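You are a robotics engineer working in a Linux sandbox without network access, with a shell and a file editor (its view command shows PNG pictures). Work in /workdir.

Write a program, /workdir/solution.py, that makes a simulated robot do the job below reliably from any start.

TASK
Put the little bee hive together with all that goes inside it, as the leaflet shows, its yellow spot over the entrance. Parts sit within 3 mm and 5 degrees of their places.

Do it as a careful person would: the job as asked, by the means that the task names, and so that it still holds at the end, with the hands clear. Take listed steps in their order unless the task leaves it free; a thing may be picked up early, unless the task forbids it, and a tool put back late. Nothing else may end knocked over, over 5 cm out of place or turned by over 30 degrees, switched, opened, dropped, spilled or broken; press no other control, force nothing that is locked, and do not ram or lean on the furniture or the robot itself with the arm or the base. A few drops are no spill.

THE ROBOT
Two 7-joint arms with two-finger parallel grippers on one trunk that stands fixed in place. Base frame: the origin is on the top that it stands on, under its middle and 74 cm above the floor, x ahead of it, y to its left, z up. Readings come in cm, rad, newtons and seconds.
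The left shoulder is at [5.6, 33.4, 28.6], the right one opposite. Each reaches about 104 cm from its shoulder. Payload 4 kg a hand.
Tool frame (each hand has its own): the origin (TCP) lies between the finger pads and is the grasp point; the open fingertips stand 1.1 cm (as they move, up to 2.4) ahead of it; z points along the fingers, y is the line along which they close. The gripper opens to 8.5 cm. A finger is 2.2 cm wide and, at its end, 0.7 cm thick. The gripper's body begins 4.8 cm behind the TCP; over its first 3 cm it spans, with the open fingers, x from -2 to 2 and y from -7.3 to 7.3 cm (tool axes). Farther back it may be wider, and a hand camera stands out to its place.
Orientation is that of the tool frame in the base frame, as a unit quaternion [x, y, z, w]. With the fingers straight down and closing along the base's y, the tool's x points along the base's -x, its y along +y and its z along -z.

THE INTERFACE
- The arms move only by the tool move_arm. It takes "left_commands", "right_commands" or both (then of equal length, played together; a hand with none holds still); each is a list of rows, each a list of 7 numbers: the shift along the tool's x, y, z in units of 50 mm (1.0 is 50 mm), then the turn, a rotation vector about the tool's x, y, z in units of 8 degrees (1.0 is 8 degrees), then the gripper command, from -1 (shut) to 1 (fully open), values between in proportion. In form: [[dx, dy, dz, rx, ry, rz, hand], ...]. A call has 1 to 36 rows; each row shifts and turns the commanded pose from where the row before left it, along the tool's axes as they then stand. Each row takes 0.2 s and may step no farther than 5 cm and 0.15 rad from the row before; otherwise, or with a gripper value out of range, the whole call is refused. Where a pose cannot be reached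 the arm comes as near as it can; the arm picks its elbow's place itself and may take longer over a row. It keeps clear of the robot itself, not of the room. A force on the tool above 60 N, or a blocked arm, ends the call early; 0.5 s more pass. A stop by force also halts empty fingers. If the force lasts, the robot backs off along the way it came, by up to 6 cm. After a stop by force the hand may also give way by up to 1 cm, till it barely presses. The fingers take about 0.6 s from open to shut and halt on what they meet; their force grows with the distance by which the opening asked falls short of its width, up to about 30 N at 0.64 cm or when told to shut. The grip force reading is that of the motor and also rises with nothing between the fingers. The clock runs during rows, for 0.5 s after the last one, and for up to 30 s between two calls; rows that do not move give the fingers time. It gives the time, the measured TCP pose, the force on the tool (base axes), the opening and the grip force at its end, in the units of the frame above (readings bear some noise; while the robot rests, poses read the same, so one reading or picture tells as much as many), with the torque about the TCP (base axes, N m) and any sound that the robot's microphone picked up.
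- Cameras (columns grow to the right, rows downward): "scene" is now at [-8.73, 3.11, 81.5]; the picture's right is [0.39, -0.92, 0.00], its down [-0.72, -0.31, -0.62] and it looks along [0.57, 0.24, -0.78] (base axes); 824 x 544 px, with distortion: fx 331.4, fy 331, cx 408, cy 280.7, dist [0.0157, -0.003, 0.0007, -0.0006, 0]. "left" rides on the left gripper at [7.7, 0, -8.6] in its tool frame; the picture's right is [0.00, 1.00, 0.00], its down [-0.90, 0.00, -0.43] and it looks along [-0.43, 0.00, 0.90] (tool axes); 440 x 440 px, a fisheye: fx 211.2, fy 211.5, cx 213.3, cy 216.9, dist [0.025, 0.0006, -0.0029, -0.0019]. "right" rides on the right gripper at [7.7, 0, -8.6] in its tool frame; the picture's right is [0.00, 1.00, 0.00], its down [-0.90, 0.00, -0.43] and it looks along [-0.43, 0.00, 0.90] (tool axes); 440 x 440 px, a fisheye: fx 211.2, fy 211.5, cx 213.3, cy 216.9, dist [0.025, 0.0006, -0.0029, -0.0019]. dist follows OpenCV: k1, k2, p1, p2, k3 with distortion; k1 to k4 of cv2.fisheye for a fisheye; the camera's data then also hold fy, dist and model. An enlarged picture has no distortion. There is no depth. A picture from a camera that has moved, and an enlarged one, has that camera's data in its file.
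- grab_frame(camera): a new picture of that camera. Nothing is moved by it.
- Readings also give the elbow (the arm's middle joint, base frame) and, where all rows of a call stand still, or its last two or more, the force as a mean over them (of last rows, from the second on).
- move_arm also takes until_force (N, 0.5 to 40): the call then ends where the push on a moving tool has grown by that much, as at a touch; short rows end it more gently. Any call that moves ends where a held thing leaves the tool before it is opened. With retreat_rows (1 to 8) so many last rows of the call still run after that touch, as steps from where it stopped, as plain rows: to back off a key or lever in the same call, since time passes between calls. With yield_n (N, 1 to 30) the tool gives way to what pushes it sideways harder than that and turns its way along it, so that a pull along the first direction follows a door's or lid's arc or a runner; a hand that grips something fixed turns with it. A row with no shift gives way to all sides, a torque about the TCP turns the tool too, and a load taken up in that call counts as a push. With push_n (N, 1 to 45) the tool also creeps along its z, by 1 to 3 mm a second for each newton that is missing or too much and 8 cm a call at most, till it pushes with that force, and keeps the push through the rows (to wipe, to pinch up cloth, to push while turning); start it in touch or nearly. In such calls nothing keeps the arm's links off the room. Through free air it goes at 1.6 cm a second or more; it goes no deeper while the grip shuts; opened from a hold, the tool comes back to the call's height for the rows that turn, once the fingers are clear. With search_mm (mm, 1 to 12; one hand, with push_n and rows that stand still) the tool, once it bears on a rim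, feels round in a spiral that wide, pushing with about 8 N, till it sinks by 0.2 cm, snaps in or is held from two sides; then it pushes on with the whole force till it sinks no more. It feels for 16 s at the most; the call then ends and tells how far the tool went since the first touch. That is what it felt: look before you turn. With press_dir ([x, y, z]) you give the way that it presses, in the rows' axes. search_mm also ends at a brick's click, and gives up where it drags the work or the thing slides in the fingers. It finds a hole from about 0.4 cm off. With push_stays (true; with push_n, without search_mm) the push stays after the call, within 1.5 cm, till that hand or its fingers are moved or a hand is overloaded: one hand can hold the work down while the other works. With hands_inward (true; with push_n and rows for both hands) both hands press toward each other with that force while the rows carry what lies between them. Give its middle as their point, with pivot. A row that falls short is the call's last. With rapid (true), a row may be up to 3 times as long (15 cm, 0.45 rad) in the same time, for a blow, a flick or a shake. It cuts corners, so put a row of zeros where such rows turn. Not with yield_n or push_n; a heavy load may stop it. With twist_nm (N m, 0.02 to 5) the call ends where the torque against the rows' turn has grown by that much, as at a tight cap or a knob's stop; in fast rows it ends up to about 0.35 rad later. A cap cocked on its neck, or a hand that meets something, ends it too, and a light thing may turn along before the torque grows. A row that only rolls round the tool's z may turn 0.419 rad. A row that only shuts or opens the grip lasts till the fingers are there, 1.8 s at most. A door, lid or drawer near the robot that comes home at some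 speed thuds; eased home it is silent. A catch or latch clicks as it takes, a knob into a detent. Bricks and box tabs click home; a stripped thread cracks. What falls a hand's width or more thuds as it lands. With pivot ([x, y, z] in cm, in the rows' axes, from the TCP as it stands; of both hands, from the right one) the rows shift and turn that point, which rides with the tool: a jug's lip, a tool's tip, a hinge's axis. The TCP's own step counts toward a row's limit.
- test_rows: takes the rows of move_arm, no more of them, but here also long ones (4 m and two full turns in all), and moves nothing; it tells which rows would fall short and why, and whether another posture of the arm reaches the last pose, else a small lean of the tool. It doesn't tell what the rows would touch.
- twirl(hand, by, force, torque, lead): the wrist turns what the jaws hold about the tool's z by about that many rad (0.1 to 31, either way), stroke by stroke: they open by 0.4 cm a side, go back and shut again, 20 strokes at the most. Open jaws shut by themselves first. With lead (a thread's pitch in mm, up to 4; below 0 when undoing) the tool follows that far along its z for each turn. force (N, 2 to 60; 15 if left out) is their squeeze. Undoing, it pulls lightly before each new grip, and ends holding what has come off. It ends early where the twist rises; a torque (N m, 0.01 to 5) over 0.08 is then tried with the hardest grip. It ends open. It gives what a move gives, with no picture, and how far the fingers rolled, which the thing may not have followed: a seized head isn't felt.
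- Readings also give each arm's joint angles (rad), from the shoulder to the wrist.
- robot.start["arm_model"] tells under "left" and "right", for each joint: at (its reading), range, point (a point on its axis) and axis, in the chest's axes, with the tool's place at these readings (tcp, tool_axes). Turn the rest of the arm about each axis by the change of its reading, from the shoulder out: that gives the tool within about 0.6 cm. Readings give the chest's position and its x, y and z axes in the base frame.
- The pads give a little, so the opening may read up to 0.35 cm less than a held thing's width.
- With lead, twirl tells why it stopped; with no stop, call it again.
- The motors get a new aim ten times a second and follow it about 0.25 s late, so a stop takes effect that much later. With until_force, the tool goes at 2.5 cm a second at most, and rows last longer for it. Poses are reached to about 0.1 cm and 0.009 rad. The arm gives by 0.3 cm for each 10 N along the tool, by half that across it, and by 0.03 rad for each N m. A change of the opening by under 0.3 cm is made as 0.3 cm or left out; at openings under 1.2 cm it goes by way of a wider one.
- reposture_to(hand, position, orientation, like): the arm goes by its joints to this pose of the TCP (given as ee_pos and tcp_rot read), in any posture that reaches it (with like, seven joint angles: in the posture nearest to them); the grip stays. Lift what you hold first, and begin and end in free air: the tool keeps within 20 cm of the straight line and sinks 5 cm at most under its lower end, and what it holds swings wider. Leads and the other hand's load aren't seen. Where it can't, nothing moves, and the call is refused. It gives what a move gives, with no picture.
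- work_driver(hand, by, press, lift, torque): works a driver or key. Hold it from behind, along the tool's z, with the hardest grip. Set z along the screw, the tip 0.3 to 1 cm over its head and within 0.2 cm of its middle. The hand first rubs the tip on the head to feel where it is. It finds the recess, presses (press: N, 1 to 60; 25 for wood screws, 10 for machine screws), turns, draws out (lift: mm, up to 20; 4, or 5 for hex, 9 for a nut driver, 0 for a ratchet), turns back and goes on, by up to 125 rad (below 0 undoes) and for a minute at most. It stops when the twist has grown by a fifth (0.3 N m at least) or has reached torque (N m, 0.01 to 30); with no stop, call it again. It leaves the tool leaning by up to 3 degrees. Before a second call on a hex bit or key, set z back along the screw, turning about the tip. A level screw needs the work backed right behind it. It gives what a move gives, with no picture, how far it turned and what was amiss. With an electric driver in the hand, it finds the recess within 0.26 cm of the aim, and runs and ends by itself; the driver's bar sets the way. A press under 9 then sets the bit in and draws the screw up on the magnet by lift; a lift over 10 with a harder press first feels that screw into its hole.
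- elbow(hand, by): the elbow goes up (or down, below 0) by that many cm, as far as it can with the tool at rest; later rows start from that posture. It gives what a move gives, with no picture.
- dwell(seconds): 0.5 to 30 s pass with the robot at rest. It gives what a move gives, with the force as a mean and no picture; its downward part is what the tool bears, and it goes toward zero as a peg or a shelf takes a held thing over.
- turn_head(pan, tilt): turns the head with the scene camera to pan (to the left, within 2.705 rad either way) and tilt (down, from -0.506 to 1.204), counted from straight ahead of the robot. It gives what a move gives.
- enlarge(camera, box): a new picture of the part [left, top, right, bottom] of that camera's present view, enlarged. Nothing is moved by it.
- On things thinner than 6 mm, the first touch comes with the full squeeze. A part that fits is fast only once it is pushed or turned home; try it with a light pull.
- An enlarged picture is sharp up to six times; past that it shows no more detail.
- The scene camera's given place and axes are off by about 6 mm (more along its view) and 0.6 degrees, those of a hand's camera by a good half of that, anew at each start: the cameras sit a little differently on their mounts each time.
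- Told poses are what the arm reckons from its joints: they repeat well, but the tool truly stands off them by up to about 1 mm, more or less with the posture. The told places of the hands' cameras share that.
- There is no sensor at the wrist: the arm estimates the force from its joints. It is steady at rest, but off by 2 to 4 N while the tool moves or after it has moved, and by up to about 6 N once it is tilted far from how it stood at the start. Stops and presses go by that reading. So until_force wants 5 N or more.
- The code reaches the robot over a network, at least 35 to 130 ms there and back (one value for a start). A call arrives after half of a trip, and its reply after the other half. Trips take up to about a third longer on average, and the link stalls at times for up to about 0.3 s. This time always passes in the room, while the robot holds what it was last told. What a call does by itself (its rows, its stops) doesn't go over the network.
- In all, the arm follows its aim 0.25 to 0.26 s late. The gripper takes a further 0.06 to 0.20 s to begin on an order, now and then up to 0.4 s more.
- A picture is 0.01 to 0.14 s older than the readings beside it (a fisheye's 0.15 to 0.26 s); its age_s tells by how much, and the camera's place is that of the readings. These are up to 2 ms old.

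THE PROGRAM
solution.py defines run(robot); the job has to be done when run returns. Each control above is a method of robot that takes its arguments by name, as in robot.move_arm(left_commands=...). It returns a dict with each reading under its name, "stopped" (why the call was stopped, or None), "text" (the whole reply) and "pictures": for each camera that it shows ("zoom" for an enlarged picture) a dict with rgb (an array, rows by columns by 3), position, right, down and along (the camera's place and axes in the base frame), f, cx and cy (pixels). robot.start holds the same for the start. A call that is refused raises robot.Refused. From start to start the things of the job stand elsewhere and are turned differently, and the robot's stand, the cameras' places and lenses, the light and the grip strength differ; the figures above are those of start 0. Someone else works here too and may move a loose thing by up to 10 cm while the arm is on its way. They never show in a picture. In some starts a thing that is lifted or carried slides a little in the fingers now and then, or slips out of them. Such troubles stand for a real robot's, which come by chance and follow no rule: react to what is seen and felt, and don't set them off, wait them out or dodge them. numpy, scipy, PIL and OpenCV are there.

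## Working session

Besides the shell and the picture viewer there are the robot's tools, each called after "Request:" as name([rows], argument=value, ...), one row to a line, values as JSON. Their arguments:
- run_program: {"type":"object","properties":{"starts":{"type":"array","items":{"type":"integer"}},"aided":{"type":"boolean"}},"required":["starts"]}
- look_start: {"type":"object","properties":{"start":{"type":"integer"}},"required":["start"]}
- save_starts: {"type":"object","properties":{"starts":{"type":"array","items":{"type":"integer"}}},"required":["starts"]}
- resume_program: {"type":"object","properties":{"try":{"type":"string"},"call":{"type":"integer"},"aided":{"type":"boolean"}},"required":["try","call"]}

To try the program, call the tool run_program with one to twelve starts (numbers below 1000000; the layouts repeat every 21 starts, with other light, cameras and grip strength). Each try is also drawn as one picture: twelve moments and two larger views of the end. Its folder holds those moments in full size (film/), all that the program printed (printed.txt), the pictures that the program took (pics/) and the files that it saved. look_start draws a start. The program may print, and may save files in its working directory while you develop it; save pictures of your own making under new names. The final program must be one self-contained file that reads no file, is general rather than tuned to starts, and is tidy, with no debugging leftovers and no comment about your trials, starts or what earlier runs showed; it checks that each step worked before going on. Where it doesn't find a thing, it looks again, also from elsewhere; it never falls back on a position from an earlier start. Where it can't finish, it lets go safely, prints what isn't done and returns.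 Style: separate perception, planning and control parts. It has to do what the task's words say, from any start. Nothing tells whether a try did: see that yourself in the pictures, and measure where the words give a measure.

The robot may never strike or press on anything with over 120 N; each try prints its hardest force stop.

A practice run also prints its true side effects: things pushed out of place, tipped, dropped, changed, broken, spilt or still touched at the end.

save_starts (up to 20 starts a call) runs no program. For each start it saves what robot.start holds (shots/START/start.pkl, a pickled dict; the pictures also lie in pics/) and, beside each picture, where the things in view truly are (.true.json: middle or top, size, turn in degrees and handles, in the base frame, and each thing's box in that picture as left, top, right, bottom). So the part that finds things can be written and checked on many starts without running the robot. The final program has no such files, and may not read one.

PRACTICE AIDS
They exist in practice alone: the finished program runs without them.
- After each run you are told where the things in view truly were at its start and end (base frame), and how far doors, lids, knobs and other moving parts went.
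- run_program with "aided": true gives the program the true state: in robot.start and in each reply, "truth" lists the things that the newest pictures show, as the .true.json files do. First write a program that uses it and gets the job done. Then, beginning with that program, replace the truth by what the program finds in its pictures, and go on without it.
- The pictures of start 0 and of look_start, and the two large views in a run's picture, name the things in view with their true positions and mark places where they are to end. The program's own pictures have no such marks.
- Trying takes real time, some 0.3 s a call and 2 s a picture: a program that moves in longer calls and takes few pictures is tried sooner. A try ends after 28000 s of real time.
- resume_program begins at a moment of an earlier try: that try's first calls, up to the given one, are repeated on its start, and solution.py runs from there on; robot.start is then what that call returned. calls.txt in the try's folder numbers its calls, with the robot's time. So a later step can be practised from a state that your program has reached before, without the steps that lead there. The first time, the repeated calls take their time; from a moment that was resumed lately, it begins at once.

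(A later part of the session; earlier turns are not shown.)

View /tmp/m.png

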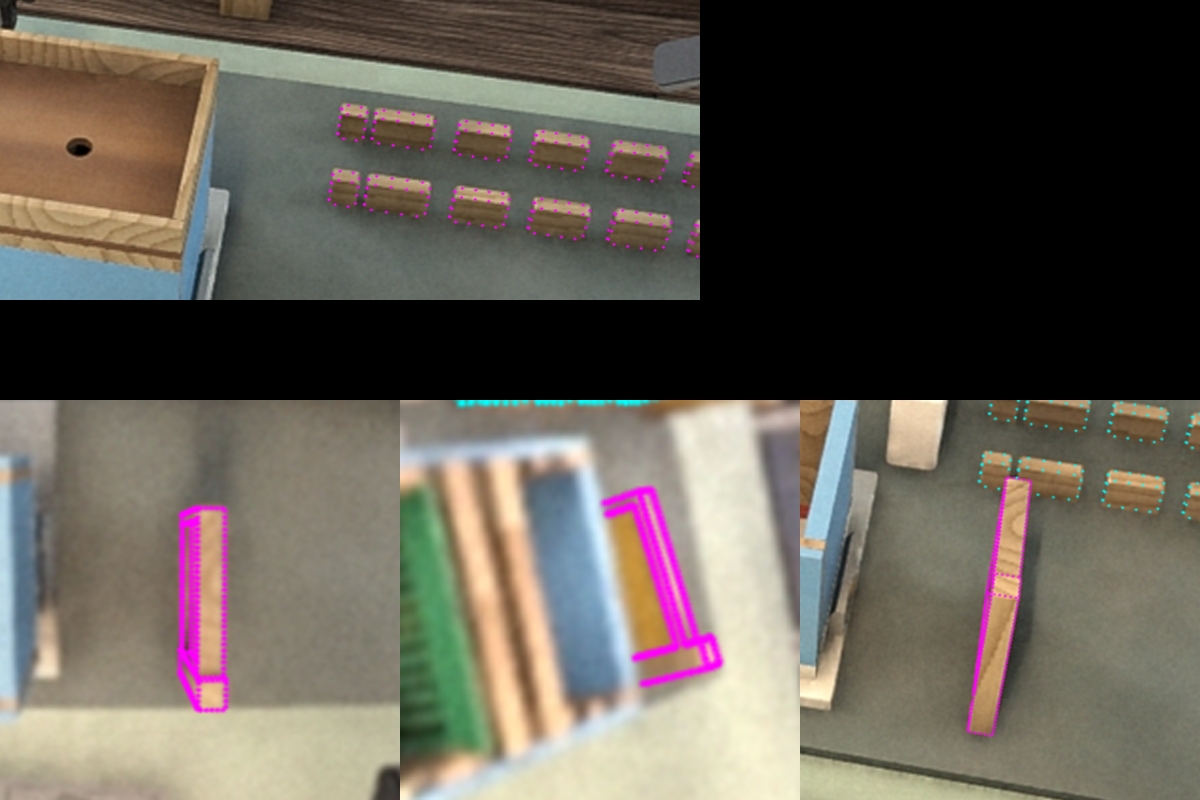

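```bash
cd /workdir && ls -la src dev && wc -l src/* && cat src/a_geometry.py
```

```text
dev:
total 156
drwxr-xr-x 2 agent agent 4096 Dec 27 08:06 .
drwxr-xr-x 8 agent agent 4096 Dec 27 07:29 ..
-rw-r--r-- 1 agent agent 1158 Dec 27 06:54 col1.py
-rw-r--r-- 1 agent agent  772 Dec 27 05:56 e1.py
-rw-r--r-- 1 agent agent 2492 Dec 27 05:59 e2.py
-rw-r--r-- 1 agent agent 2600 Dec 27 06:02 e3.py
-rw-r--r-- 1 agent agent 2333 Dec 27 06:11 e4.py
-rw-r--r-- 1 agent agent 5018 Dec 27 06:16 e5.py
-rw-r--r-- 1 agent agent  841 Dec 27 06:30 e6.py
-rw-r--r-- 1 agent agent 6256 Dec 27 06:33 e7.py
-rw-r--r-- 1 agent agent 3356 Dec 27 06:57 e8.py
-rw-r--r-- 1 agent agent 4075 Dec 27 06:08 fit1.py
-rw-r--r-- 1 agent agent  492 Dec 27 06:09 fit2.py
-rw-r--r-- 1 agent agent  342 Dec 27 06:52 fit3.py
-rw-r--r-- 1 agent agent 8937 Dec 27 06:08 geo.py
-rw-r--r-- 1 agent agent 1266 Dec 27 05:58 kin0.py
-rw-r--r-- 1 agent agent 2097 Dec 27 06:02 lib0.py
-rw-r--r-- 1 agent agent 2140 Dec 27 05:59 lib1.py
-rwxr-xr-x 1 agent agent  112 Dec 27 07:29 mk.sh
-rw-r--r-- 1 agent agent  647 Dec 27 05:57 mont.py
-rw-r--r-- 1 agent agent  377 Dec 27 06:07 o1.py
-rw-r--r-- 1 agent agent  572 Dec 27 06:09 o2.py
-rw-r--r-- 1 agent agent 2916 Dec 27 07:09 p1.py
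-rw-r--r-- 1 agent agent 2407 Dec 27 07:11 p2.py
-rw-r--r-- 1 agent agent 1504 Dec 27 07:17 p3.py
-rw-r--r-- 1 agent agent 1657 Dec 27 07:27 plan1.py
-rw-r--r-- 1 agent agent 4801 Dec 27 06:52 pmodel.py
-rw-r--r-- 1 agent agent 2559 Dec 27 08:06 snap.py
-rw-r--r-- 1 agent agent 5710 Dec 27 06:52 state.pkl
-rw-r--r-- 1 agent agent 5596 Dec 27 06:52 state_old.pkl
-rw-r--r-- 1 agent agent 6012 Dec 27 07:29 tail.py

src:
total 104
drwxr-xr-x 2 agent agent  4096 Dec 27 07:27 .
drwxr-xr-x 8 agent agent  4096 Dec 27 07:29 ..
-rw-r--r-- 1 agent agent 10751 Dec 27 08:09 a_geometry.py
-rw-r--r-- 1 agent agent  5172 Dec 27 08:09 b_kit.py
-rw-r--r-- 1 agent agent  2957 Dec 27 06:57 c_robot.py
-rw-r--r-- 1 agent agent  2972 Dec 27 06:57 d_view.py
-rw-r--r-- 1 agent agent 30334 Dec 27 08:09 e_percept.py
-rw-r--r-- 1 agent agent  9854 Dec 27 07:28 f_planning.py
-rw-r--r-- 1 agent agent  5884 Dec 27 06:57 g_control.py
-rw-r--r-- 1 agent agent 14864 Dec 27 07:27 h_job.py
  245 src/a_geometry.py
  115 src/b_kit.py
   76 src/c_robot.py
   60 src/d_view.py
  590 src/e_percept.py
  221 src/f_planning.py
  117 src/g_control.py
  314 src/h_job.py
 1738 total
"""Puts a little bee hive together with two arms and three cameras.

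Lengths are in cm and angles in rad. A pose is a 4 x 4 matrix in the base frame.
The sections are: geometry, the kit, perception, planning, control and the job.
"""
from dataclasses import dataclass, field
from functools import cached_property, lru_cache
from itertools import permutations, product

import cv2
import numpy as np
from scipy.spatial import ConvexHull
from scipy.spatial.transform import Rotation

# ======================================================================== geometry

X, Y, Z = np.eye(3)


def pose(position=(0, 0, 0), turn=(0, 0, 0)):
    """The pose with this position and this rotation vector or matrix."""
    turn = np.asarray(turn, float)
    result = np.eye(4)
    result[:3, :3] = turn if turn.ndim == 2 else cv2.Rodrigues(turn)[0]
    result[:3, 3] = position
    return result


def inverse(frame):
    return pose(-frame[:3, :3].T @ frame[:3, 3], frame[:3, :3].T)


def transform(frame, points):
    return np.asarray(points) @ frame[:3, :3].T + frame[:3, 3]


def shifted(frame, shift):
    return pose(shift) @ frame


def turned(frame, turn, pivot):
    """The frame after a turn about a point."""
    return pose(pivot, turn) @ pose(-np.asarray(pivot)) @ frame


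def turn_of(frame):
    return Rotation.from_matrix(frame[:3, :3]).as_rotvec()


def angle_between(one, other):
    return np.linalg.norm(turn_of(inverse(one) @ other))


def length(vectors):
    return np.linalg.norm(vectors, axis=-1)


def unit(vectors):
    return vectors / (length(vectors)[..., None] + 1e-12)


def tilt_of(frame):
    return np.arccos(np.clip(frame[2, 2], -1, 1))


def bounds(points, margin=0.0):
    return points.min(0) - margin, points.max(0) + margin


def box_round(points, margin=0.0):
    return np.array(list(product(*np.transpose(bounds(points, margin)))))


def grid(area, step):
    """Points all over an area, as columns by rows by 2."""
    return np.stack(np.meshgrid(*(np.arange(low, high, step) for low, high in np.transpose(area)), indexing="ij"), -1)


def span(half, middle=0.0):
    return middle - half, middle + half


def steps(reach, step):
    """Evenly spaced values from -reach to reach, with 0 among them."""
    count = int(round(reach / step))
    return np.arange(-count, count + 1) * step


def box(xs, ys, zs, material):
    return np.array(list(product(xs, ys, zs)), float), material


def prism(axis, ends, section, material):
    """A convex section drawn along an axis (0, 1 or 2)."""
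    return np.array([np.insert(corner, axis, end) for end in ends
                     for corner in np.asarray(section, float)]), material


def circle(radius, middle=(0, 0), corners=24):
    angles = np.arange(corners) * 2 * np.pi / corners
    return radius * np.c_[np.cos(angles), np.sin(angles)] + middle


def rounded_box(half_x, half_y, height, radius, material):
    ways = unit(np.array([X, Y, Z, (1, 1, 1), *permutations((0, 1, np.sqrt(3)))]))
    corner = np.array([half_x, half_y, height / 2]) - radius + radius * ways
    return np.concatenate([corner * signs for signs in product((-1, 1), repeat=3)]) + Z * height / 2, material


class Shape:
    """A union of convex solids, each given by its corners and its material."""

    def __init__(self, solids):
        self.hulls = [ConvexHull(corners) for corners, _ in solids]
        self.materials = np.array([material for _, material in solids])
        planes = [hull.equations[np.unique(hull.equations.round(4) + 0.0, axis=0, return_index=True)[1]]
                  for hull in self.hulls]
        self.batches = []
        for count in sorted({len(each) for each in planes}):
            members = [k for k, each in enumerate(planes) if len(each) == count]
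            self.batches.append((members, np.array([planes[k] for k in members], np.float32)))
        corners = np.concatenate([corners for corners, _ in solids])
        self.corners = corners[ConvexHull(corners).vertices]
        self.low, self.high = corners.min(0), corners.max(0)
        self.middle = (self.low + self.high) / 2
        self.radius = length(corners - self.middle).max()

    def distances(self, points):
        """Points by solids: about how far each point lies outside each solid."""
        result = np.empty((len(points), len(self.hulls)), np.float32)
        for members, planes in self.batches:
            heights = planes[..., :3].transpose(1, 0, 2) @ points.T.astype(np.float32)
            result[:, members] = (heights + planes[..., 3].T[..., None]).max(0).T
        return result

    def solid_at(self, points):
        distances = self.distances(points)
        return np.where(distances.min(1) < 0, distances.argmin(1), -1)

    def cast(self, origin, rays, swell=0.0):
        """How far each unit ray goes before it meets the shape."""
        depth = np.full(len(rays), np.inf, np.float32)
        offset = self.middle - origin
        near = np.flatnonzero(offset @ offset - (rays @ offset) ** 2 < (self.radius + 2 * abs(swell)) ** 2)
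        for _, planes in self.batches if len(near) else ():
            room = (swell - planes[..., 3] - planes[..., :3] @ origin.astype(np.float32)).T[..., None]
            rate = planes[..., :3].transpose(1, 0, 2) @ rays[near].T.astype(np.float32)
            rate[np.abs(rate) < 1e-7] = 1e-7
            reach = room / rate
            enter, leave = np.where(rate < 0, reach, 0).max(0), np.where(rate > 0, reach, np.inf).min(0)
            depth[near] = np.minimum(depth[near], np.where(enter < leave, enter, np.inf).min(0))
        return depth

    @cached_property
    def edges(self):
        """Points along the edges: place, direction and the normals of the two faces."""
        spacing = np.clip(self.radius / 25, 0.2, 1.0)
        rows = []
        for k, hull in enumerate(self.hulls):
            normals = hull.equations[:, :3]
            for face, (corners, neighbours) in enumerate(zip(hull.simplices, hull.neighbors)):
                for opposite, other in enumerate(neighbours):
                    if other > face and normals[face] @ normals[other] < 0.9995:
                        start, end = hull.points[np.delete(corners, opposite)]
                        count = max(1, round(length(end - start) / spacing))
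                        rows += [(start + (end - start) * (i + 0.5) / count, unit(end - start),
                                  normals[face], normals[other], (k, k, k)) for i in range(count)]
        place, way, one, two, owner = np.array(rows).transpose(1, 0, 2)
        owner = owner[:, 0].astype(int)
        beside, other_side, beyond = (self.solid_at(place + 0.03 * shift)
                                      for shift in (one - two, two - one, one + two))
        alike = lambda solid: (solid >= 0) & (solid != owner) & (self.materials[solid] == self.materials[owner])
        seam = (alike(beside) & (other_side < 0) | alike(other_side) & (beside < 0)) & (beyond < 0)
        buried = (beside >= 0) & (other_side >= 0) & (beyond >= 0)
        keep = ~(seam & ((one * two).sum(1) < 0.8)) & ~buried
        return place[keep], way[keep], one[keep], two[keep]

    @cached_property
    def faces(self):
        """Points spread over the open surface: place, normal and material."""
        random = np.random.default_rng(0)
        triangles = np.concatenate([hull.points[hull.simplices] for hull in self.hulls])
        normals = np.concatenate([hull.equations[:, :3] for hull in self.hulls])
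        materials = np.repeat(self.materials, [len(hull.simplices) for hull in self.hulls])
        areas = length(np.cross(triangles[:, 1] - triangles[:, 0], triangles[:, 2] - triangles[:, 0]))
        chosen = random.choice(len(areas), 900, p=areas / areas.sum())
        place = np.einsum("nk,nkd->nd", random.dirichlet((1, 1, 1), len(chosen)), triangles[chosen])
        bare = self.solid_at(place + 0.02 * normals[chosen]) < 0
        return place[bare], normals[chosen][bare], materials[chosen][bare]

    @cached_property
    def skin(self):
        """Points that stand for the shape in tests for room."""
        return np.concatenate([*(hull.points for hull in self.hulls), self.edges[0][::2], self.faces[0][:200]])

    @cached_property
    def lies(self):
        """The poses in which it rests on the plane z = 0, on each of its six sides; upright first."""
        planes, result = ConvexHull(self.corners).equations, []
        for down in (-Z, X, -X, Y, -Y, Z):
            plane = planes[(planes[:, :3] @ down / -(planes[:, :3] @ self.middle + planes[:, 3])).argmax()]
            result.append(pose(-Z * plane[3], Rotation.align_vectors([-Z], [plane[:3]])[0].as_matrix()))
        return result

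    def in_sight(self, eye, points):
        """Which of the shape's own points it does not hide from the eye."""
        rays = points - eye
        return self.cast(eye, unit(rays), -0.002) > length(rays) - 0.06

    def edges_in_sight(self, eye, among=slice(None)):
        """Creases that face the eye and the outlines of round faces."""
        place, _, one, two = (each[among] for each in self.edges)
        first, second = ((eye - place) * one).sum(1) > 0, ((eye - place) * two).sum(1) > 0
        shown = np.where((one * two).sum(1) < 0.8, first | second, first != second)
        shown[shown] = self.in_sight(eye, place[shown])
        return shown

    def faces_in_sight(self, eye, among=slice(None)):
        place, normal, _ = (each[among] for each in self.faces)
        shown = (unit(eye - place) * normal).sum(1) > 0.15
        shown[shown] = self.in_sight(eye, place[shown])
        return shown


def gap(some, others, enough):
    """The least distance between two lists of (shape, pose), below 0 where they overlap; at most enough."""
    least = enough
    for one, other in product(some, others):
        if length(transform(one[1], one[0].middle) - transform(other[1], other[0].middle)) \
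                > one[0].radius + other[0].radius + enough:
            continue
        for (probe, probe_pose), (shape, frame) in ((one, other), (other, one)):
            points = transform(inverse(frame) @ probe_pose, probe.skin)
            points = points[((points > shape.low - enough) & (points < shape.high + enough)).all(1)]
            if len(points):
                least = min(least, shape.distances(points).min())
    return least


def heights(solids, spots):
    """How high the solids reach over each spot."""
    eye, flat = np.append(spots.mean((0, 1)), 2000.0), spots.reshape(-1, 2)
    rays = unit(np.c_[flat, np.zeros(len(flat))] - eye)
    depth = np.min([shape.cast(transform(inverse(frame), eye), rays @ frame[:3, :3]) for shape, frame in solids], 0)
    return np.maximum(eye[2] + depth * rays[:, 2], 0).reshape(spots.shape[:2])
```

```bash
cd /workdir && cat src/b_kit.py src/c_robot.py
```

```text
# ======================================================================== the kit
# Each part has its origin under its middle; x points to the hive's front, z up.

SIDES = (-1, 1)
FRAME_SLOTS = (1.3, -1.4, -4.1, -6.8)
GROOVE, FEEDER_SLOT, ENTRANCE = 3.1, 6.0, -4.45
SMALL_HOLE, BIG_HOLE = -2.75, 5.0
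BOARD_HEIGHT = 0.9
FIXTURES, ROUND = ("board", "rack"), ("cork", "plug")


def rack_solids():
    """The blocks that keep the frames upright and the plug's socket, in the board's frame."""
    cuts = [-41, *(edge for y in (-39, -34, -29, -24) for edge in span(0.8, y)), -19.3, -18.7, -17]
    outer, inner = (circle(radius, (11.5, 4), 8) for radius in (1.1, 0.8))
    return [*(box(span(0.4, x), ys, (BOARD_HEIGHT, 3.3), "wood") for x in (5.5, 11.5) for ys in zip(cuts[::2], cuts[1::2])),
            *(prism(2, (BOARD_HEIGHT, 3.55), [outer[k - 1], outer[k], inner[k], inner[k - 1]], "wood") for k in range(8))]


def floor_solids():
    middle, rim = -1.25, (1.2, 2.6)
    cleat = np.array([(0.08, 1.2), (0.08, 2.8), (0.52, 3.53), (1.02, 3.53), (1.02, 1.2)])
    solids = [box(span(8.75), span(10.6), (0, 1.2), "cream"),
              box(span(0.6, middle - 5.8), span(9.5), rim, "cream"),
              box(span(0.6, middle + 5.8), (-9.5, ENTRANCE - 3.1), rim, "cream"),
              box(span(0.6, middle + 5.8), (ENTRANCE + 3.1, 9.5), rim, "cream"),
              prism(1, span(5), cleat * (-1, 1) + (middle - 6.4, 0), "cream"),
              prism(1, (2, 7), cleat + (middle + 6.4, 0), "cream")]
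    for side in SIDES:
        solids += [box(span(5.2, middle), span(0.6, side * 8.9), rim, "cream"),
                   prism(0, span(3, middle), (cleat + (9.5, 0)) * (side, 1), "cream")]
    return solids


def block_solids():
    return [box(span(0.6), span(3), (0.77, 1.4), "red"),
            *(box(span(0.6), (side * 0.9, side * 3), (0, 0.77), "red") for side in SIDES)]


def body_solids():
    cuts = [-9.5, *(edge for y in sorted((*FRAME_SLOTS, FEEDER_SLOT)) for edge in span(0.79, y)), 9.5]
    rail = np.array([(0.25, 0), (0.25, 9.85), (0.4, 10), (0.57, 10), (0.57, 0)])
    solids = [prism(0, (6.3, 6.41), circle(1.7, (ENTRANCE, 4.5)), "yellow")]
    for side in SIDES:
        lining = span(0.3, side * 5.5)
        solids += [box(span(5.2), span(0.6, side * 8.9), (0, 10), "blue"),
                   box(span(0.3, side * 6.1), span(9.5), (0, 10), "blue"),
                   box(lining, span(9.5), (0, 9.35), "wood")]
        solids += [prism(0, lining, [(a, 9.35), (a, 9.8), (a + 0.2 * (a > -9), 10),
                                     (b - 0.2 * (b < 9), 10), (b, 9.8), (b, 9.35)], "wood")
                   for a, b in zip(cuts[::2], cuts[1::2])]
        solids += [prism(0, span(0.2, side * 5), rail * (way, 1) + (GROOVE, 0), "wood") for way in SIDES]
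    return solids


def excluder_solids():
    return [box(span(5.1), span(0.2), (10.6, 12.1), "green"),
            box(span(4.2), span(0.2), (0, 1.6), "green"),
            box(span(4.2), span(0.19), (1.6, 10.6), "grid"),
            *(box(span(0.45, side * 4.65), span(0.2), (0, 10.6), "green") for side in SIDES)]


def frame_solids():
    return [box(span(5.7), span(0.7), (8.6, 10.1), "wood"),
            box(span(4.23), span(0.69), (0, 0.6), "wood"),
            box(span(4.23), span(0.15), (0.6, 8.6), "wax"),
            *(box((side * 4.23, side * 4.76), span(0.69), (0, 8.6), "wood") for side in SIDES)]


def feeder_solids():
    solids = [box(span(5), span(2.1), (0, 0.35), "orange")]
    for side in SIDES:
        solids += [box(span(5), span(0.15, side * 1.95), (0.35, 7.5), "orange"),
                   box(span(0.15, side * 4.85), span(1.8), (0.35, 7.5), "orange"),
                   box(span(0.35, side * 5.35), span(0.7), (6, 7.5), "orange")]
    return solids


def crown_solids():
    solids = [box(span(5.8), span(8.9), (1.2, 1.77), "wood"),
              prism(2, (1.7, 1.78), circle(0.68, (0, SMALL_HOLE)), "hole"),
              prism(2, (1.7, 1.78), circle(1.17, (0, BIG_HOLE)), "hole")]
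    for side in SIDES:
        solids += [box(span(0.3, side * 6.1), span(9.5), (0, 3.7), "wood"),
                   box(span(5.8), span(0.3, side * 9.2), (0, 3.7), "wood")]
    return solids


def stopper_solids(stem, cap, neck, height, material):
    return [prism(2, (0, neck), circle(stem), material), prism(2, (neck, height), circle(cap), material)]


def roof_solids():
    return [box(span(7.19), span(10.28), (0, 4.57), "cream"),
            box(span(7.19), span(10.28), (4.57, 5.17), "tin"),
            box(span(0.88), span(5.9), (5.17, 7.2), "cream")]


SHAPES = {
    "board": Shape([box(span(16), span(43), (0, BOARD_HEIGHT), "slate")]),
    "rack": Shape(rack_solids()),
    "floor": Shape(floor_solids()),
    "block": Shape(block_solids()),
    "body": Shape(body_solids()),
    "excluder": Shape(excluder_solids()),
    "frame": Shape(frame_solids()),
    "feeder": Shape(feeder_solids()),
    "fondant": Shape([rounded_box(4.45, 1.6, 6.8, 0.3, "white")]),
    "crown": Shape(crown_solids()),
    "cork": Shape(stopper_solids(1.13, 1.6, 0.7, 2.1, "wood")),
    "plug": Shape(stopper_solids(0.6, 1.1, 2.5, 3.8, "yellow")),
    "roof": Shape(roof_solids()),
}


# ======================================================================== the robot's build

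HANDS = {"left": 1, "right": -1}
UPPER_ARM, FOREARM, WRIST_TO_TCP, ARM_RADIUS = 42.1, 31.4, 31.0, 5.5
FULL_OPENING = 8.5
LENS = np.array([7.7, 0, -8.6])
FACING = pose(turn=np.diag([1.0, -1.0, -1.0]))  # fingers down, the hand's camera on the far side
CAMERA_POD = Shape([box((3, 10.3), span(2.6), (-13.5, -8.0), "robot")])


def other_hand(hand):
    return "right" if hand == "left" else "left"


def shoulder(hand):
    return np.array([6.0, 33.2 * HANDS[hand], 28.6])


def fingertip(opening):
    """How far the fingertips stand ahead of the TCP."""
    return np.sqrt(5.67 ** 2 - (opening / 2 - 0.55) ** 2) - 3.2


@lru_cache(maxsize=None)
def gripper(opening):
    half, tip = opening / 2, fingertip(opening)
    links = np.array([(half + 0.1, tip - 3.5), (half + 2.5, tip - 3.5), (max(half + 3.2, 6.8), -6.0),
                      (6.8, -9.5), (0, -9.5), (max(half - 2.2, 0), -4.6)])
    solids = [box(span(2.6), span(4.3), (-9, -4.8), "robot"),
              prism(2, (-WRIST_TO_TCP, -8.3), circle(4.6, corners=12), "robot")]
    for side in SIDES:
        solids += [box(span(1.1), span(0.35, side * (half + 0.35)), (tip - 3.75, tip), "robot"),
                   box(span(0.75), span(0.71, side * (half + 0.71)), (tip - 3.75, tip - 0.65), "robot"),
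                   prism(0, span(2), links * (side, 1), "robot")]
    return Shape(solids)


def hand_solids(tool, opening, with_pod=True):
    return [(gripper(round(float(opening), 1)), tool)] + [(CAMERA_POD, tool)] * with_pod


def wrist_of(tool):
    return transform(tool, -WRIST_TO_TCP * Z)


def lean_and_roll(tool):
    """Splits an orientation into a lean of the fingers from straight down and a roll from FACING."""
    axis = np.cross(-Z, tool[:3, 2])
    lean = unit(axis) * np.arctan2(length(axis), -tool[2, 2])
    upright = pose(turn=-lean) @ tool
    return np.append(lean, np.arctan2(upright[1, 0], upright[0, 0]))


def tool_pose(position, angles):
    """The inverse of lean_and_roll."""
    return pose(position, angles[:3]) @ pose(turn=Z * angles[3]) @ FACING


def between(start, end, share):
    """A pose on the way from one to another; the wrist never rolls through its stop."""
    mix = lambda one, other: one + (other - one) * share
    return tool_pose(mix(start[:3, 3], end[:3, 3]), mix(lean_and_roll(start), lean_and_roll(end)))


def within_reach(hand, tool):
    wrist = wrist_of(tool)
    line = wrist - shoulder(hand)
    distance, way = length(line), unit(line)
    if not 28 < distance < UPPER_ARM + FOREARM - 1.5:
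        return False
    along = (UPPER_ARM ** 2 - FOREARM ** 2 + distance ** 2) / (2 * distance)
    elbow = way * along + unit(Z - way * way[2]) * np.sqrt(UPPER_ARM ** 2 - along ** 2)
    bend = np.arccos(np.clip(unit(line - elbow) @ tool[:3, 2], -1, 1))
    return bend < 1.97 and abs(lean_and_roll(tool)[3] - np.arctan2(line[1], line[0])) < 2.6
```

```bash
cd /workdir && cat src/d_view.py && sed -n 1,330p src/e_percept.py
```

```text
# ======================================================================== perception

class Lens:
    """Maps points in a camera's frame to pixels and back."""

    def __init__(self, picture):
        self.focal = np.array([picture["f"], picture.get("fy", picture["f"])])
        self.centre = np.array([picture["cx"], picture["cy"]])
        self.size = np.array(picture["rgb"].shape[1::-1])
        self.fisheye = picture.get("model") == "fisheye"
        self.dist = picture.get("dist")

    def pixels(self, points):
        x, y, z, k = points[..., 0], points[..., 1], points[..., 2], self.dist
        if self.fisheye:
            radius = np.hypot(x, y) + 1e-9
            angle = np.minimum(np.arctan2(radius, z), 1.5)
            scale = angle * np.polyval([*k[::-1], 1], angle * angle) / radius
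            x, y = x * scale, y * scale
        else:
            x, y = x / np.maximum(z, 1e-3), y / np.maximum(z, 1e-3)
            if k is not None:
                r2 = np.minimum(x * x + y * y, 4)
                scale = np.polyval([k[4], k[1], k[0], 1], r2)
                x, y = (x * scale + 2 * k[2] * x * y + k[3] * (r2 + 2 * x * x),
                        y * scale + k[2] * (r2 + 2 * y * y) + 2 * k[3] * x * y)
        return np.stack([x, y], -1) * self.focal + self.centre

    def rays(self, pixels):
        flat = (pixels - self.centre) / self.focal
        for _ in range(5):
            radius = np.minimum(length(flat)[..., None], 1.5) + 1e-9
            rays = np.concatenate([unit(flat) * np.sin(radius), np.cos(radius)] if self.fisheye
                                  else [flat, np.ones_like(radius)], -1)
            flat = flat + (pixels - self.pixels(rays)) / self.focal
        return unit(rays)

    def shows(self, pixels):
        inside = ((pixels > 4) & (pixels < self.size - 5)).all(-1)
        return inside & (length(pixels - self.centre) < 1.03 * self.focal[0]) if self.fisheye else inside

    def window(self, points):
        """The box to enlarge so that it shows these points, or None if the plain picture does as well."""
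        flat = points[:, :2] / np.maximum(points[:, 2:], 1e-3)
        low, high = flat.min(0), flat.max(0)
        half = self.size / 2 * max(((high - low) / self.size).max(), 1 / (6 * self.focal[0]))
        if self.size[0] / (2 * half[0]) < 1.15 * self.focal[0]:
            return None
        grid = np.stack(np.meshgrid(steps(1, 0.5), steps(1, 0.5)), -1) * half + (low + high) / 2
        pixels = self.pixels(np.dstack([grid, np.ones(grid.shape[:2])]))
        first = np.maximum([pixels[:, 0, 0].max(), pixels[0, :, 1].max()], 0)
        last = np.minimum([pixels[:, -1, 0].min(), pixels[-1, :, 1].min()], self.size)
        return [int(value) for value in (*first, *last)] if (last - first > 20).all() else None


def camera_pose(picture):
    axes = Rotation.from_matrix(np.c_[picture["right"], picture["down"], picture["along"]])
    return pose(picture["position"], axes.as_matrix())


# For each material: the ranges of hue (degrees), saturation and brightness.
COLOURS = {
    "blue": ((175, 230), (0.14, 1), (0.1, 1)),
    "green": ((95, 170), (0.33, 1), (0.08, 1)),
    "red": ((-12, 16), (0.52, 1), (0.2, 1)),
    "orange": ((10, 40), (0.72, 1), (0.1, 1)),
    "yellow": ((38, 64), (0.5, 1), (0.3, 1)),
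    "wood": ((12, 44), (0.27, 0.75), (0.15, 1)),
    "wax": ((22, 50), (0.55, 1), (0.08, 1)),
    "cream": ((-180, 180), (0, 0.33), (0.42, 1)),
    "white": ((-180, 180), (0, 0.3), (0.38, 1)),
    "tin": ((-180, 180), (0, 0.3), (0.35, 1)),
    "slate": ((-180, 180), (0, 0.25), (0.12, 0.55)),
    "hole": ((-180, 180), (0, 1), (0, 0.25)),
}
COLOURS["grid"] = COLOURS["green"]
WAYS = 8  # edge directions that are told apart


@dataclass(eq=False)
class Thing:
    kind: str
    pose: np.ndarray
    settled: bool = True  # it rests flat on something, so its height and tilt are known

    @property
    def shape(self):
        return SHAPES[self.kind]

    @property
    def middle(self):
        return transform(self.pose, self.shape.middle)

    @property
    def corners(self):
        return transform(self.pose, self.shape.corners)


def solids_of(things):
    return [(thing.shape, thing.pose) for thing in things]


def interpolate(image, pixels):
    grid = pixels.reshape(len(pixels), -1, 2).astype(np.float32)
    values = cv2.remap(image, grid, None, cv2.INTER_LINEAR, borderMode=cv2.BORDER_REPLICATE)
    return values.reshape(pixels.shape[:-1] + image.shape[2:])


@dataclass(eq=False)
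class Mount:
    """How a camera truly sits against its told place, and how far its bearer may turn off its own."""
    play: float
    error: np.ndarray = field(default_factory=lambda: np.eye(4))


class View:
    """A picture, the place that it was taken from and the robot's own parts that may be in it."""

    def __init__(self, picture, mount, solids, limbs):
        self.rgb, self.lens, self.told = picture["rgb"], Lens(picture), camera_pose(picture)
        self.mount, self.solids, self.limbs = mount, solids, limbs
        self.wobble = np.eye(4)  # how far the arm or head stood off its told pose
        self.maps = {}

    @property
    def place(self):
        return self.told @ self.mount.error @ self.wobble

    def project(self, points):
        return self.lens.pixels(transform(inverse(self.place), points))

    def scale(self, point):
        """Pixels to a cm at a point."""
        return self.lens.focal[0] / length(point - self.place[:3, 3])

    def depth(self, rays, solids):
        """How far rays from the camera go before they meet the solids or the robot."""
        eye, depth = self.place[:3, 3], np.full(len(rays), np.inf)
        for swell, some in ((0.0, solids), (0.15, self.solids)):
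            for shape, frame in some:
                depth = np.minimum(depth, shape.cast(transform(inverse(frame), eye), rays @ frame[:3, :3], swell))
        balls = self.limbs - eye
        along = rays @ balls.T
        met = (along > 0) & ((balls ** 2).sum(1) - along ** 2 < ARM_RADIUS ** 2)
        return np.minimum(depth, np.where(met, along, np.inf).min(1, initial=np.inf))

    def sees(self, points, solids):
        rays = points - self.place[:3, 3]
        shown = self.lens.shows(self.project(points))
        shown[shown] = self.depth(unit(rays[shown]), solids) > length(rays[shown]) - 0.1
        return shown

    def edges_of(self, thing, others):
        """The places and directions of the thing's edge points that are in sight."""
        shown = thing.shape.edges_in_sight(transform(inverse(thing.pose), self.place[:3, 3]))
        places, ways = transform(thing.pose, thing.shape.edges[0][shown]), thing.shape.edges[1][shown]
        shown = self.sees(places, solids_of(other for other in others if other is not thing))
        return places[shown], ways[shown] @ thing.pose[:3, :3].T

    @cached_property
    def smooth(self):
        return cv2.GaussianBlur(np.log(self.rgb.astype(np.float32) + 25), (0, 0), 0.7)

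    def colour_map(self, material):
        """How well each pixel's colour goes with a material, from 0 to 1."""
        if material not in self.maps:
            hsv = cv2.cvtColor(cv2.blur(self.rgb, (3, 3)).astype(np.float32) / 255, cv2.COLOR_RGB2HSV)
            (first, last), *ranges = COLOURS[material]
            off_hue = np.abs((hsv[..., 0] - (first + last) / 2 + 180) % 360 - 180) - (last - first) / 2
            fit = np.clip(1 - off_hue / 8, 0, 1)
            for channel, (low, high) in zip((1, 2), ranges):
                fit *= np.clip(1 - np.maximum(low - hsv[..., channel], hsv[..., channel] - high) / 0.1, 0, 1)
            self.maps[material] = fit
        return self.maps[material]

    def edge_maps(self, slack):
        """For each direction, how strong an edge lies within some pixels of each pixel."""
        slack = int(np.clip(round(slack), 1, 16))
        if slack not in self.maps:
            across, down = (cv2.Sobel(self.smooth, cv2.CV_32F, *order) / 8 for order in ((1, 0), (0, 1)))
            disc = cv2.getStructuringElement(cv2.MORPH_ELLIPSE, (slack | 1, slack | 1))
            maps = []
            for angle in np.arange(WAYS) * np.pi / WAYS:
                step = length(down * np.cos(angle) - across * np.sin(angle))
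                drift = length(across * np.cos(angle) + down * np.sin(angle))
                strength = np.maximum(step - 1.5 * drift, 0).astype(np.float32)
                strength = strength ** 2 / (strength ** 2 + 0.05 ** 2)
                maps.append(cv2.GaussianBlur(cv2.dilate(strength, disc), (0, 0), slack / 2.5))
            self.maps[slack] = np.array(maps)
        return self.maps[slack]

    def depth_map(self, solids):
        """The depth of the solids and the robot at every fourth pixel."""
        width, height = self.lens.size
        pixels = np.stack(np.meshgrid(np.arange(1.5, width + 1, 4), np.arange(1.5, height + 1, 4)), -1)
        rays = self.lens.rays(pixels.reshape(-1, 2)) @ self.place[:3, :3].T
        return self.depth(rays, solids).reshape(pixels.shape[:2])

    def steps_across(self, places, ways, reach):
        """For each edge point: its normal in the picture, and where and how strong the steps of colour along it are."""
        pixels = self.project(places)
        along = unit(self.project(places + 0.02 * ways) - pixels)
        normals = along[:, ::-1] * (-1, 1)
        offsets = steps(int(reach) + 1, 0.5)
        line = pixels[:, None] + normals[:, None] * offsets[:, None]
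        colours = sum(interpolate(self.smooth, line + along[:, None] * k) for k in (-2, 0, 2)) / 3
        slope = length(colours[:, 2:] - colours[:, :-2])
        before, here, after = slope[:, :-2], slope[:, 1:-1], slope[:, 2:]
        peak = (here > before) & (here >= after) & (here > 0.02)
        where = offsets[2:-2] + 0.25 * (before - after) / np.minimum(before - 2 * here + after, -1e-6)
        strength = np.where(peak, here / (here + 0.08), 0) ** 2
        best = np.argsort(-strength, axis=1)[:, :6]
        return normals, np.take_along_axis(where * peak, best, 1), np.take_along_axis(strength, best, 1)


# ------------------------------------------------------------------------ fitting edges

@dataclass
class Freedom:
    """Things that move as one, and how far along and about the axes of a frame they may be off."""
    things: list
    frame: np.ndarray
    spread: tuple


def standing(things, shift=0.5, rise=1e-3):
    return Freedom(things, pose(things[0].middle), (shift, shift, rise, 1e-4, 1e-4, shift / 8))


def unbound(thing):
    return Freedom([thing], pose(thing.middle), (0.4, 0.4, 0.4, 0.05, 0.05, 0.05))


def gripped(thing, tool):
    return Freedom([thing], tool, (0.3, 0.12, 0.3, 0.015, 0.05, 0.015))


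def fit(views, freedoms, scenery, blurs=(0.2, 0.1, 0.05), calibrate=False):
    """Moves the free things, and the views a little, until the things' edges lie on those in the pictures."""
    for view in views:
        view.wobble = np.eye(4)
    mounts = list(dict.fromkeys(view.mount for view in views)) if calibrate else []
    spreads = ([freedom.spread for freedom in freedoms] + [(0.05,) * 3 + (view.mount.play,) * 3 for view in views]
               + [(0.8,) * 3 + (0.012,) * 3] * len(mounts))
    slots = {id(unknown): 6 * k + np.arange(6) for k, unknown in enumerate([*freedoms, *views, *mounts])}
    firmness = 1 / np.concatenate(spreads) ** 2
    moved = np.zeros(len(firmness))
    for blur in blurs:
        readings = []
        for view, freedom in product(views, freedoms):
            cameras = [view, view.mount] if calibrate else [view]
            for thing in freedom.things:
                places, ways = view.edges_of(thing, scenery)
                if len(places) < 6:
                    continue
                scale, pixels = view.scale(places.mean(0)), view.project(places)
                normals, where, strength = view.steps_across(places, ways, max(3, 3 * blur * scale))
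                pull = np.stack([((view.project(places + 1e-3 * axis) - pixels) * normals).sum(1) * 1e3
                                 for axis in (X, Y, Z)], 1)
                rates = np.hstack([twist_rates(freedom.frame, places, pull)]
                                  + [-twist_rates(view.place, places, pull)] * len(cameras))
                readings.append((np.concatenate([slots[id(unknown)] for unknown in (freedom, *cameras)]),
                                 rates, where, strength, max(0.8, blur * scale)))
        change = solve_edges(readings, firmness, moved)
        moved += change
        motion = lambda unknown: pose(*change[slots[id(unknown)]].reshape(2, 3))
        for freedom in freedoms:
            for thing in freedom.things:
                thing.pose = freedom.frame @ motion(freedom) @ inverse(freedom.frame) @ thing.pose
        for view in views:
            view.wobble = view.wobble @ motion(view)
        for mount in mounts:
            mount.error = mount.error @ motion(mount)


def solve_edges(readings, firmness, moved):
    """Least squares in which each edge point is drawn to the steps of colour near it."""
    change = np.zeros(len(moved))
    for _ in range(8):
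        normal, right = np.diag(firmness), -firmness * (moved + change)
        for slots, rates, where, strength, width in readings:
            miss = where - (rates @ change[slots])[:, None]
            share = strength * np.exp(-0.5 * (miss / width) ** 2)
            share /= (share.sum(1, keepdims=True) + 0.1) * 5 * width ** 2
            normal[np.ix_(slots, slots)] += rates.T @ (rates * share.sum(1, keepdims=True))
            right[slots] += rates.T @ (share * miss).sum(1)
        change += np.linalg.solve(normal, right)
    return change


def twist_rates(frame, places, pull):
    """How fast edge points move in the picture with a shift and a turn in the frame's axes."""
    pull = pull @ frame[:3, :3]
    return np.c_[pull, np.cross(transform(inverse(frame), places), pull)]


def evidence(views, thing, scenery, unseen=0.0):
    """How well the views bear out that the thing is where it is thought to be, from 0 to 1."""
    met, colours = [], []
    for view in views:
        places, ways = view.edges_of(thing, scenery)
        if len(places) < 6:
            continue
        _, where, strength = view.steps_across(places, ways, 5)
        width = max(1.0, 0.06 * view.scale(thing.middle))
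        met.append((np.minimum(strength / 0.15, 1) * np.exp(-0.5 * (where / width) ** 2)).max(1))
        shown = thing.shape.faces_in_sight(transform(inverse(thing.pose), view.place[:3, 3]))
        places, materials = transform(thing.pose, thing.shape.faces[0][shown]), thing.shape.faces[2][shown]
        shown = view.sees(places, solids_of(other for other in scenery if other is not thing))
        for material in set(materials[shown]):
            colours.append(interpolate(view.colour_map(material), view.project(places[shown & (materials == material)])))
    if sum(map(len, met)) < 15 or not colours:
        return unseen
    return float(np.concatenate(met).mean() * np.sqrt(np.concatenate(colours).mean()))


# ------------------------------------------------------------------------ searching

CELL = 0.5  # of a map of heights
SIGHT_LINES = np.array([way for way in product(range(-2, 3), repeat=3) if max(map(abs, way)) == 2], float)


@lru_cache(maxsize=None)
def sketch(kind):
    """A few edge and face points of a kind, and which of them show from each of SIGHT_LINES."""
    shape = SHAPES[kind]
    edges = np.random.default_rng(0).permutation(len(shape.edges[0]))[:220]
    faces = np.arange(110)
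    eyes = shape.middle + 60 * unit(SIGHT_LINES + (0.03, 0.02, 0.01))
    return (edges, np.array([shape.edges_in_sight(eye, edges) for eye in eyes]),
            faces, np.array([shape.faces_in_sight(eye, faces) for eye in eyes]))


class Search:
    """Scores many poses of one kind of thing at once, by colour and by edges."""

    def __init__(self, views, kind, scenery):
        self.views, self.kind, self.shape = views, kind, SHAPES[kind]
        self.solids = solids_of(thing for thing in scenery if thing.kind != "board")
        self.depths = [view.depth_map(self.solids) for view in views]
        self.step = np.clip(self.shape.radius / 4, 0.7, 2.5)
        count = int(np.clip(1.3 * self.shape.radius / self.step, 3, 15)) * 4
        self.headings = np.outer(np.arange(count) * 2 * np.pi / count, Z)

    def scores(self, poses, slack):
        """With no slack given, by colour alone."""
        edges, edges_shown, faces, faces_shown = sketch(self.kind)
        sums, counts = np.zeros((2, len(poses))), np.zeros((2, len(poses)))
        for view, depth in zip(self.views, self.depths):
            local = (inverse(view.place) @ poses).astype(np.float32)
            turns, shifts = local[:, :3, :3], local[:, :3, 3]
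            eyes = -np.einsum("kij,ki->kj", turns, shifts) - self.shape.middle
            lines = (eyes @ unit(SIGHT_LINES).T).argmax(1)

            def sample(places, shown):
                which, index = np.nonzero(shown[lines])
                points = (turns @ places.T.astype(np.float32))[which, :, index] + shifts[which]
                pixels = view.lens.pixels(points)
                cells = np.clip(pixels + 0.5, 0, view.lens.size - 1).astype(int)
                gap = depth[cells[:, 1] // 4, cells[:, 0] // 4] - length(points)
                free = view.lens.shows(pixels) & (gap > -0.3)
                return which[free], index[free], points[free], pixels[free], cells[free], gap[free] > 0.3

            def add(row, which, values):
                sums[row] += np.bincount(which, values, len(poses))
                counts[row] += np.bincount(which, minlength=len(poses))

            which, index, _, _, cells, own = sample(self.shape.faces[0][faces], faces_shown)
            materials, material = np.unique(self.shape.faces[2][faces], return_inverse=True)
            maps = np.array([view.colour_map(name) for name in materials])
            add(0, which, own * maps[material[index], cells[:, 1], cells[:, 0]])
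            if slack:
                which, index, points, pixels, cells, own = sample(self.shape.edges[0][edges], edges_shown)
                ways = (turns @ self.shape.edges[1][edges].T.astype(np.float32))[which, :, index]
                along = view.lens.pixels(points + 0.2 * ways) - pixels
                way = np.round(np.arctan2(along[:, 1], along[:, 0]) * WAYS / np.pi).astype(int) % WAYS
                maps = view.edge_maps(slack * view.scale(poses[:, :3, 3].mean(0)))
                add(1, which, own * maps[way, cells[:, 1], cells[:, 0]])
        colour, edge = sums / (counts + 8)
        return np.sqrt(colour) * edge if slack else colour

    def best(self, poses, slack, count, apart=0.0):
        """The best poses, each some way off the better ones."""
        scores = np.concatenate([self.scores(poses[k:k + 3000], slack) for k in range(0, len(poses), 3000)])
        poses = poses[np.argsort(-scores)[:count * 60 if apart else count]]
        marks = poses[:, :3] @ np.c_[self.shape.middle + self.shape.radius * np.c_[X, Y].T, (1, 1)].T
        kept, left = [], np.ones(len(poses), bool)
        while apart and left.any() and len(kept) < count:
```

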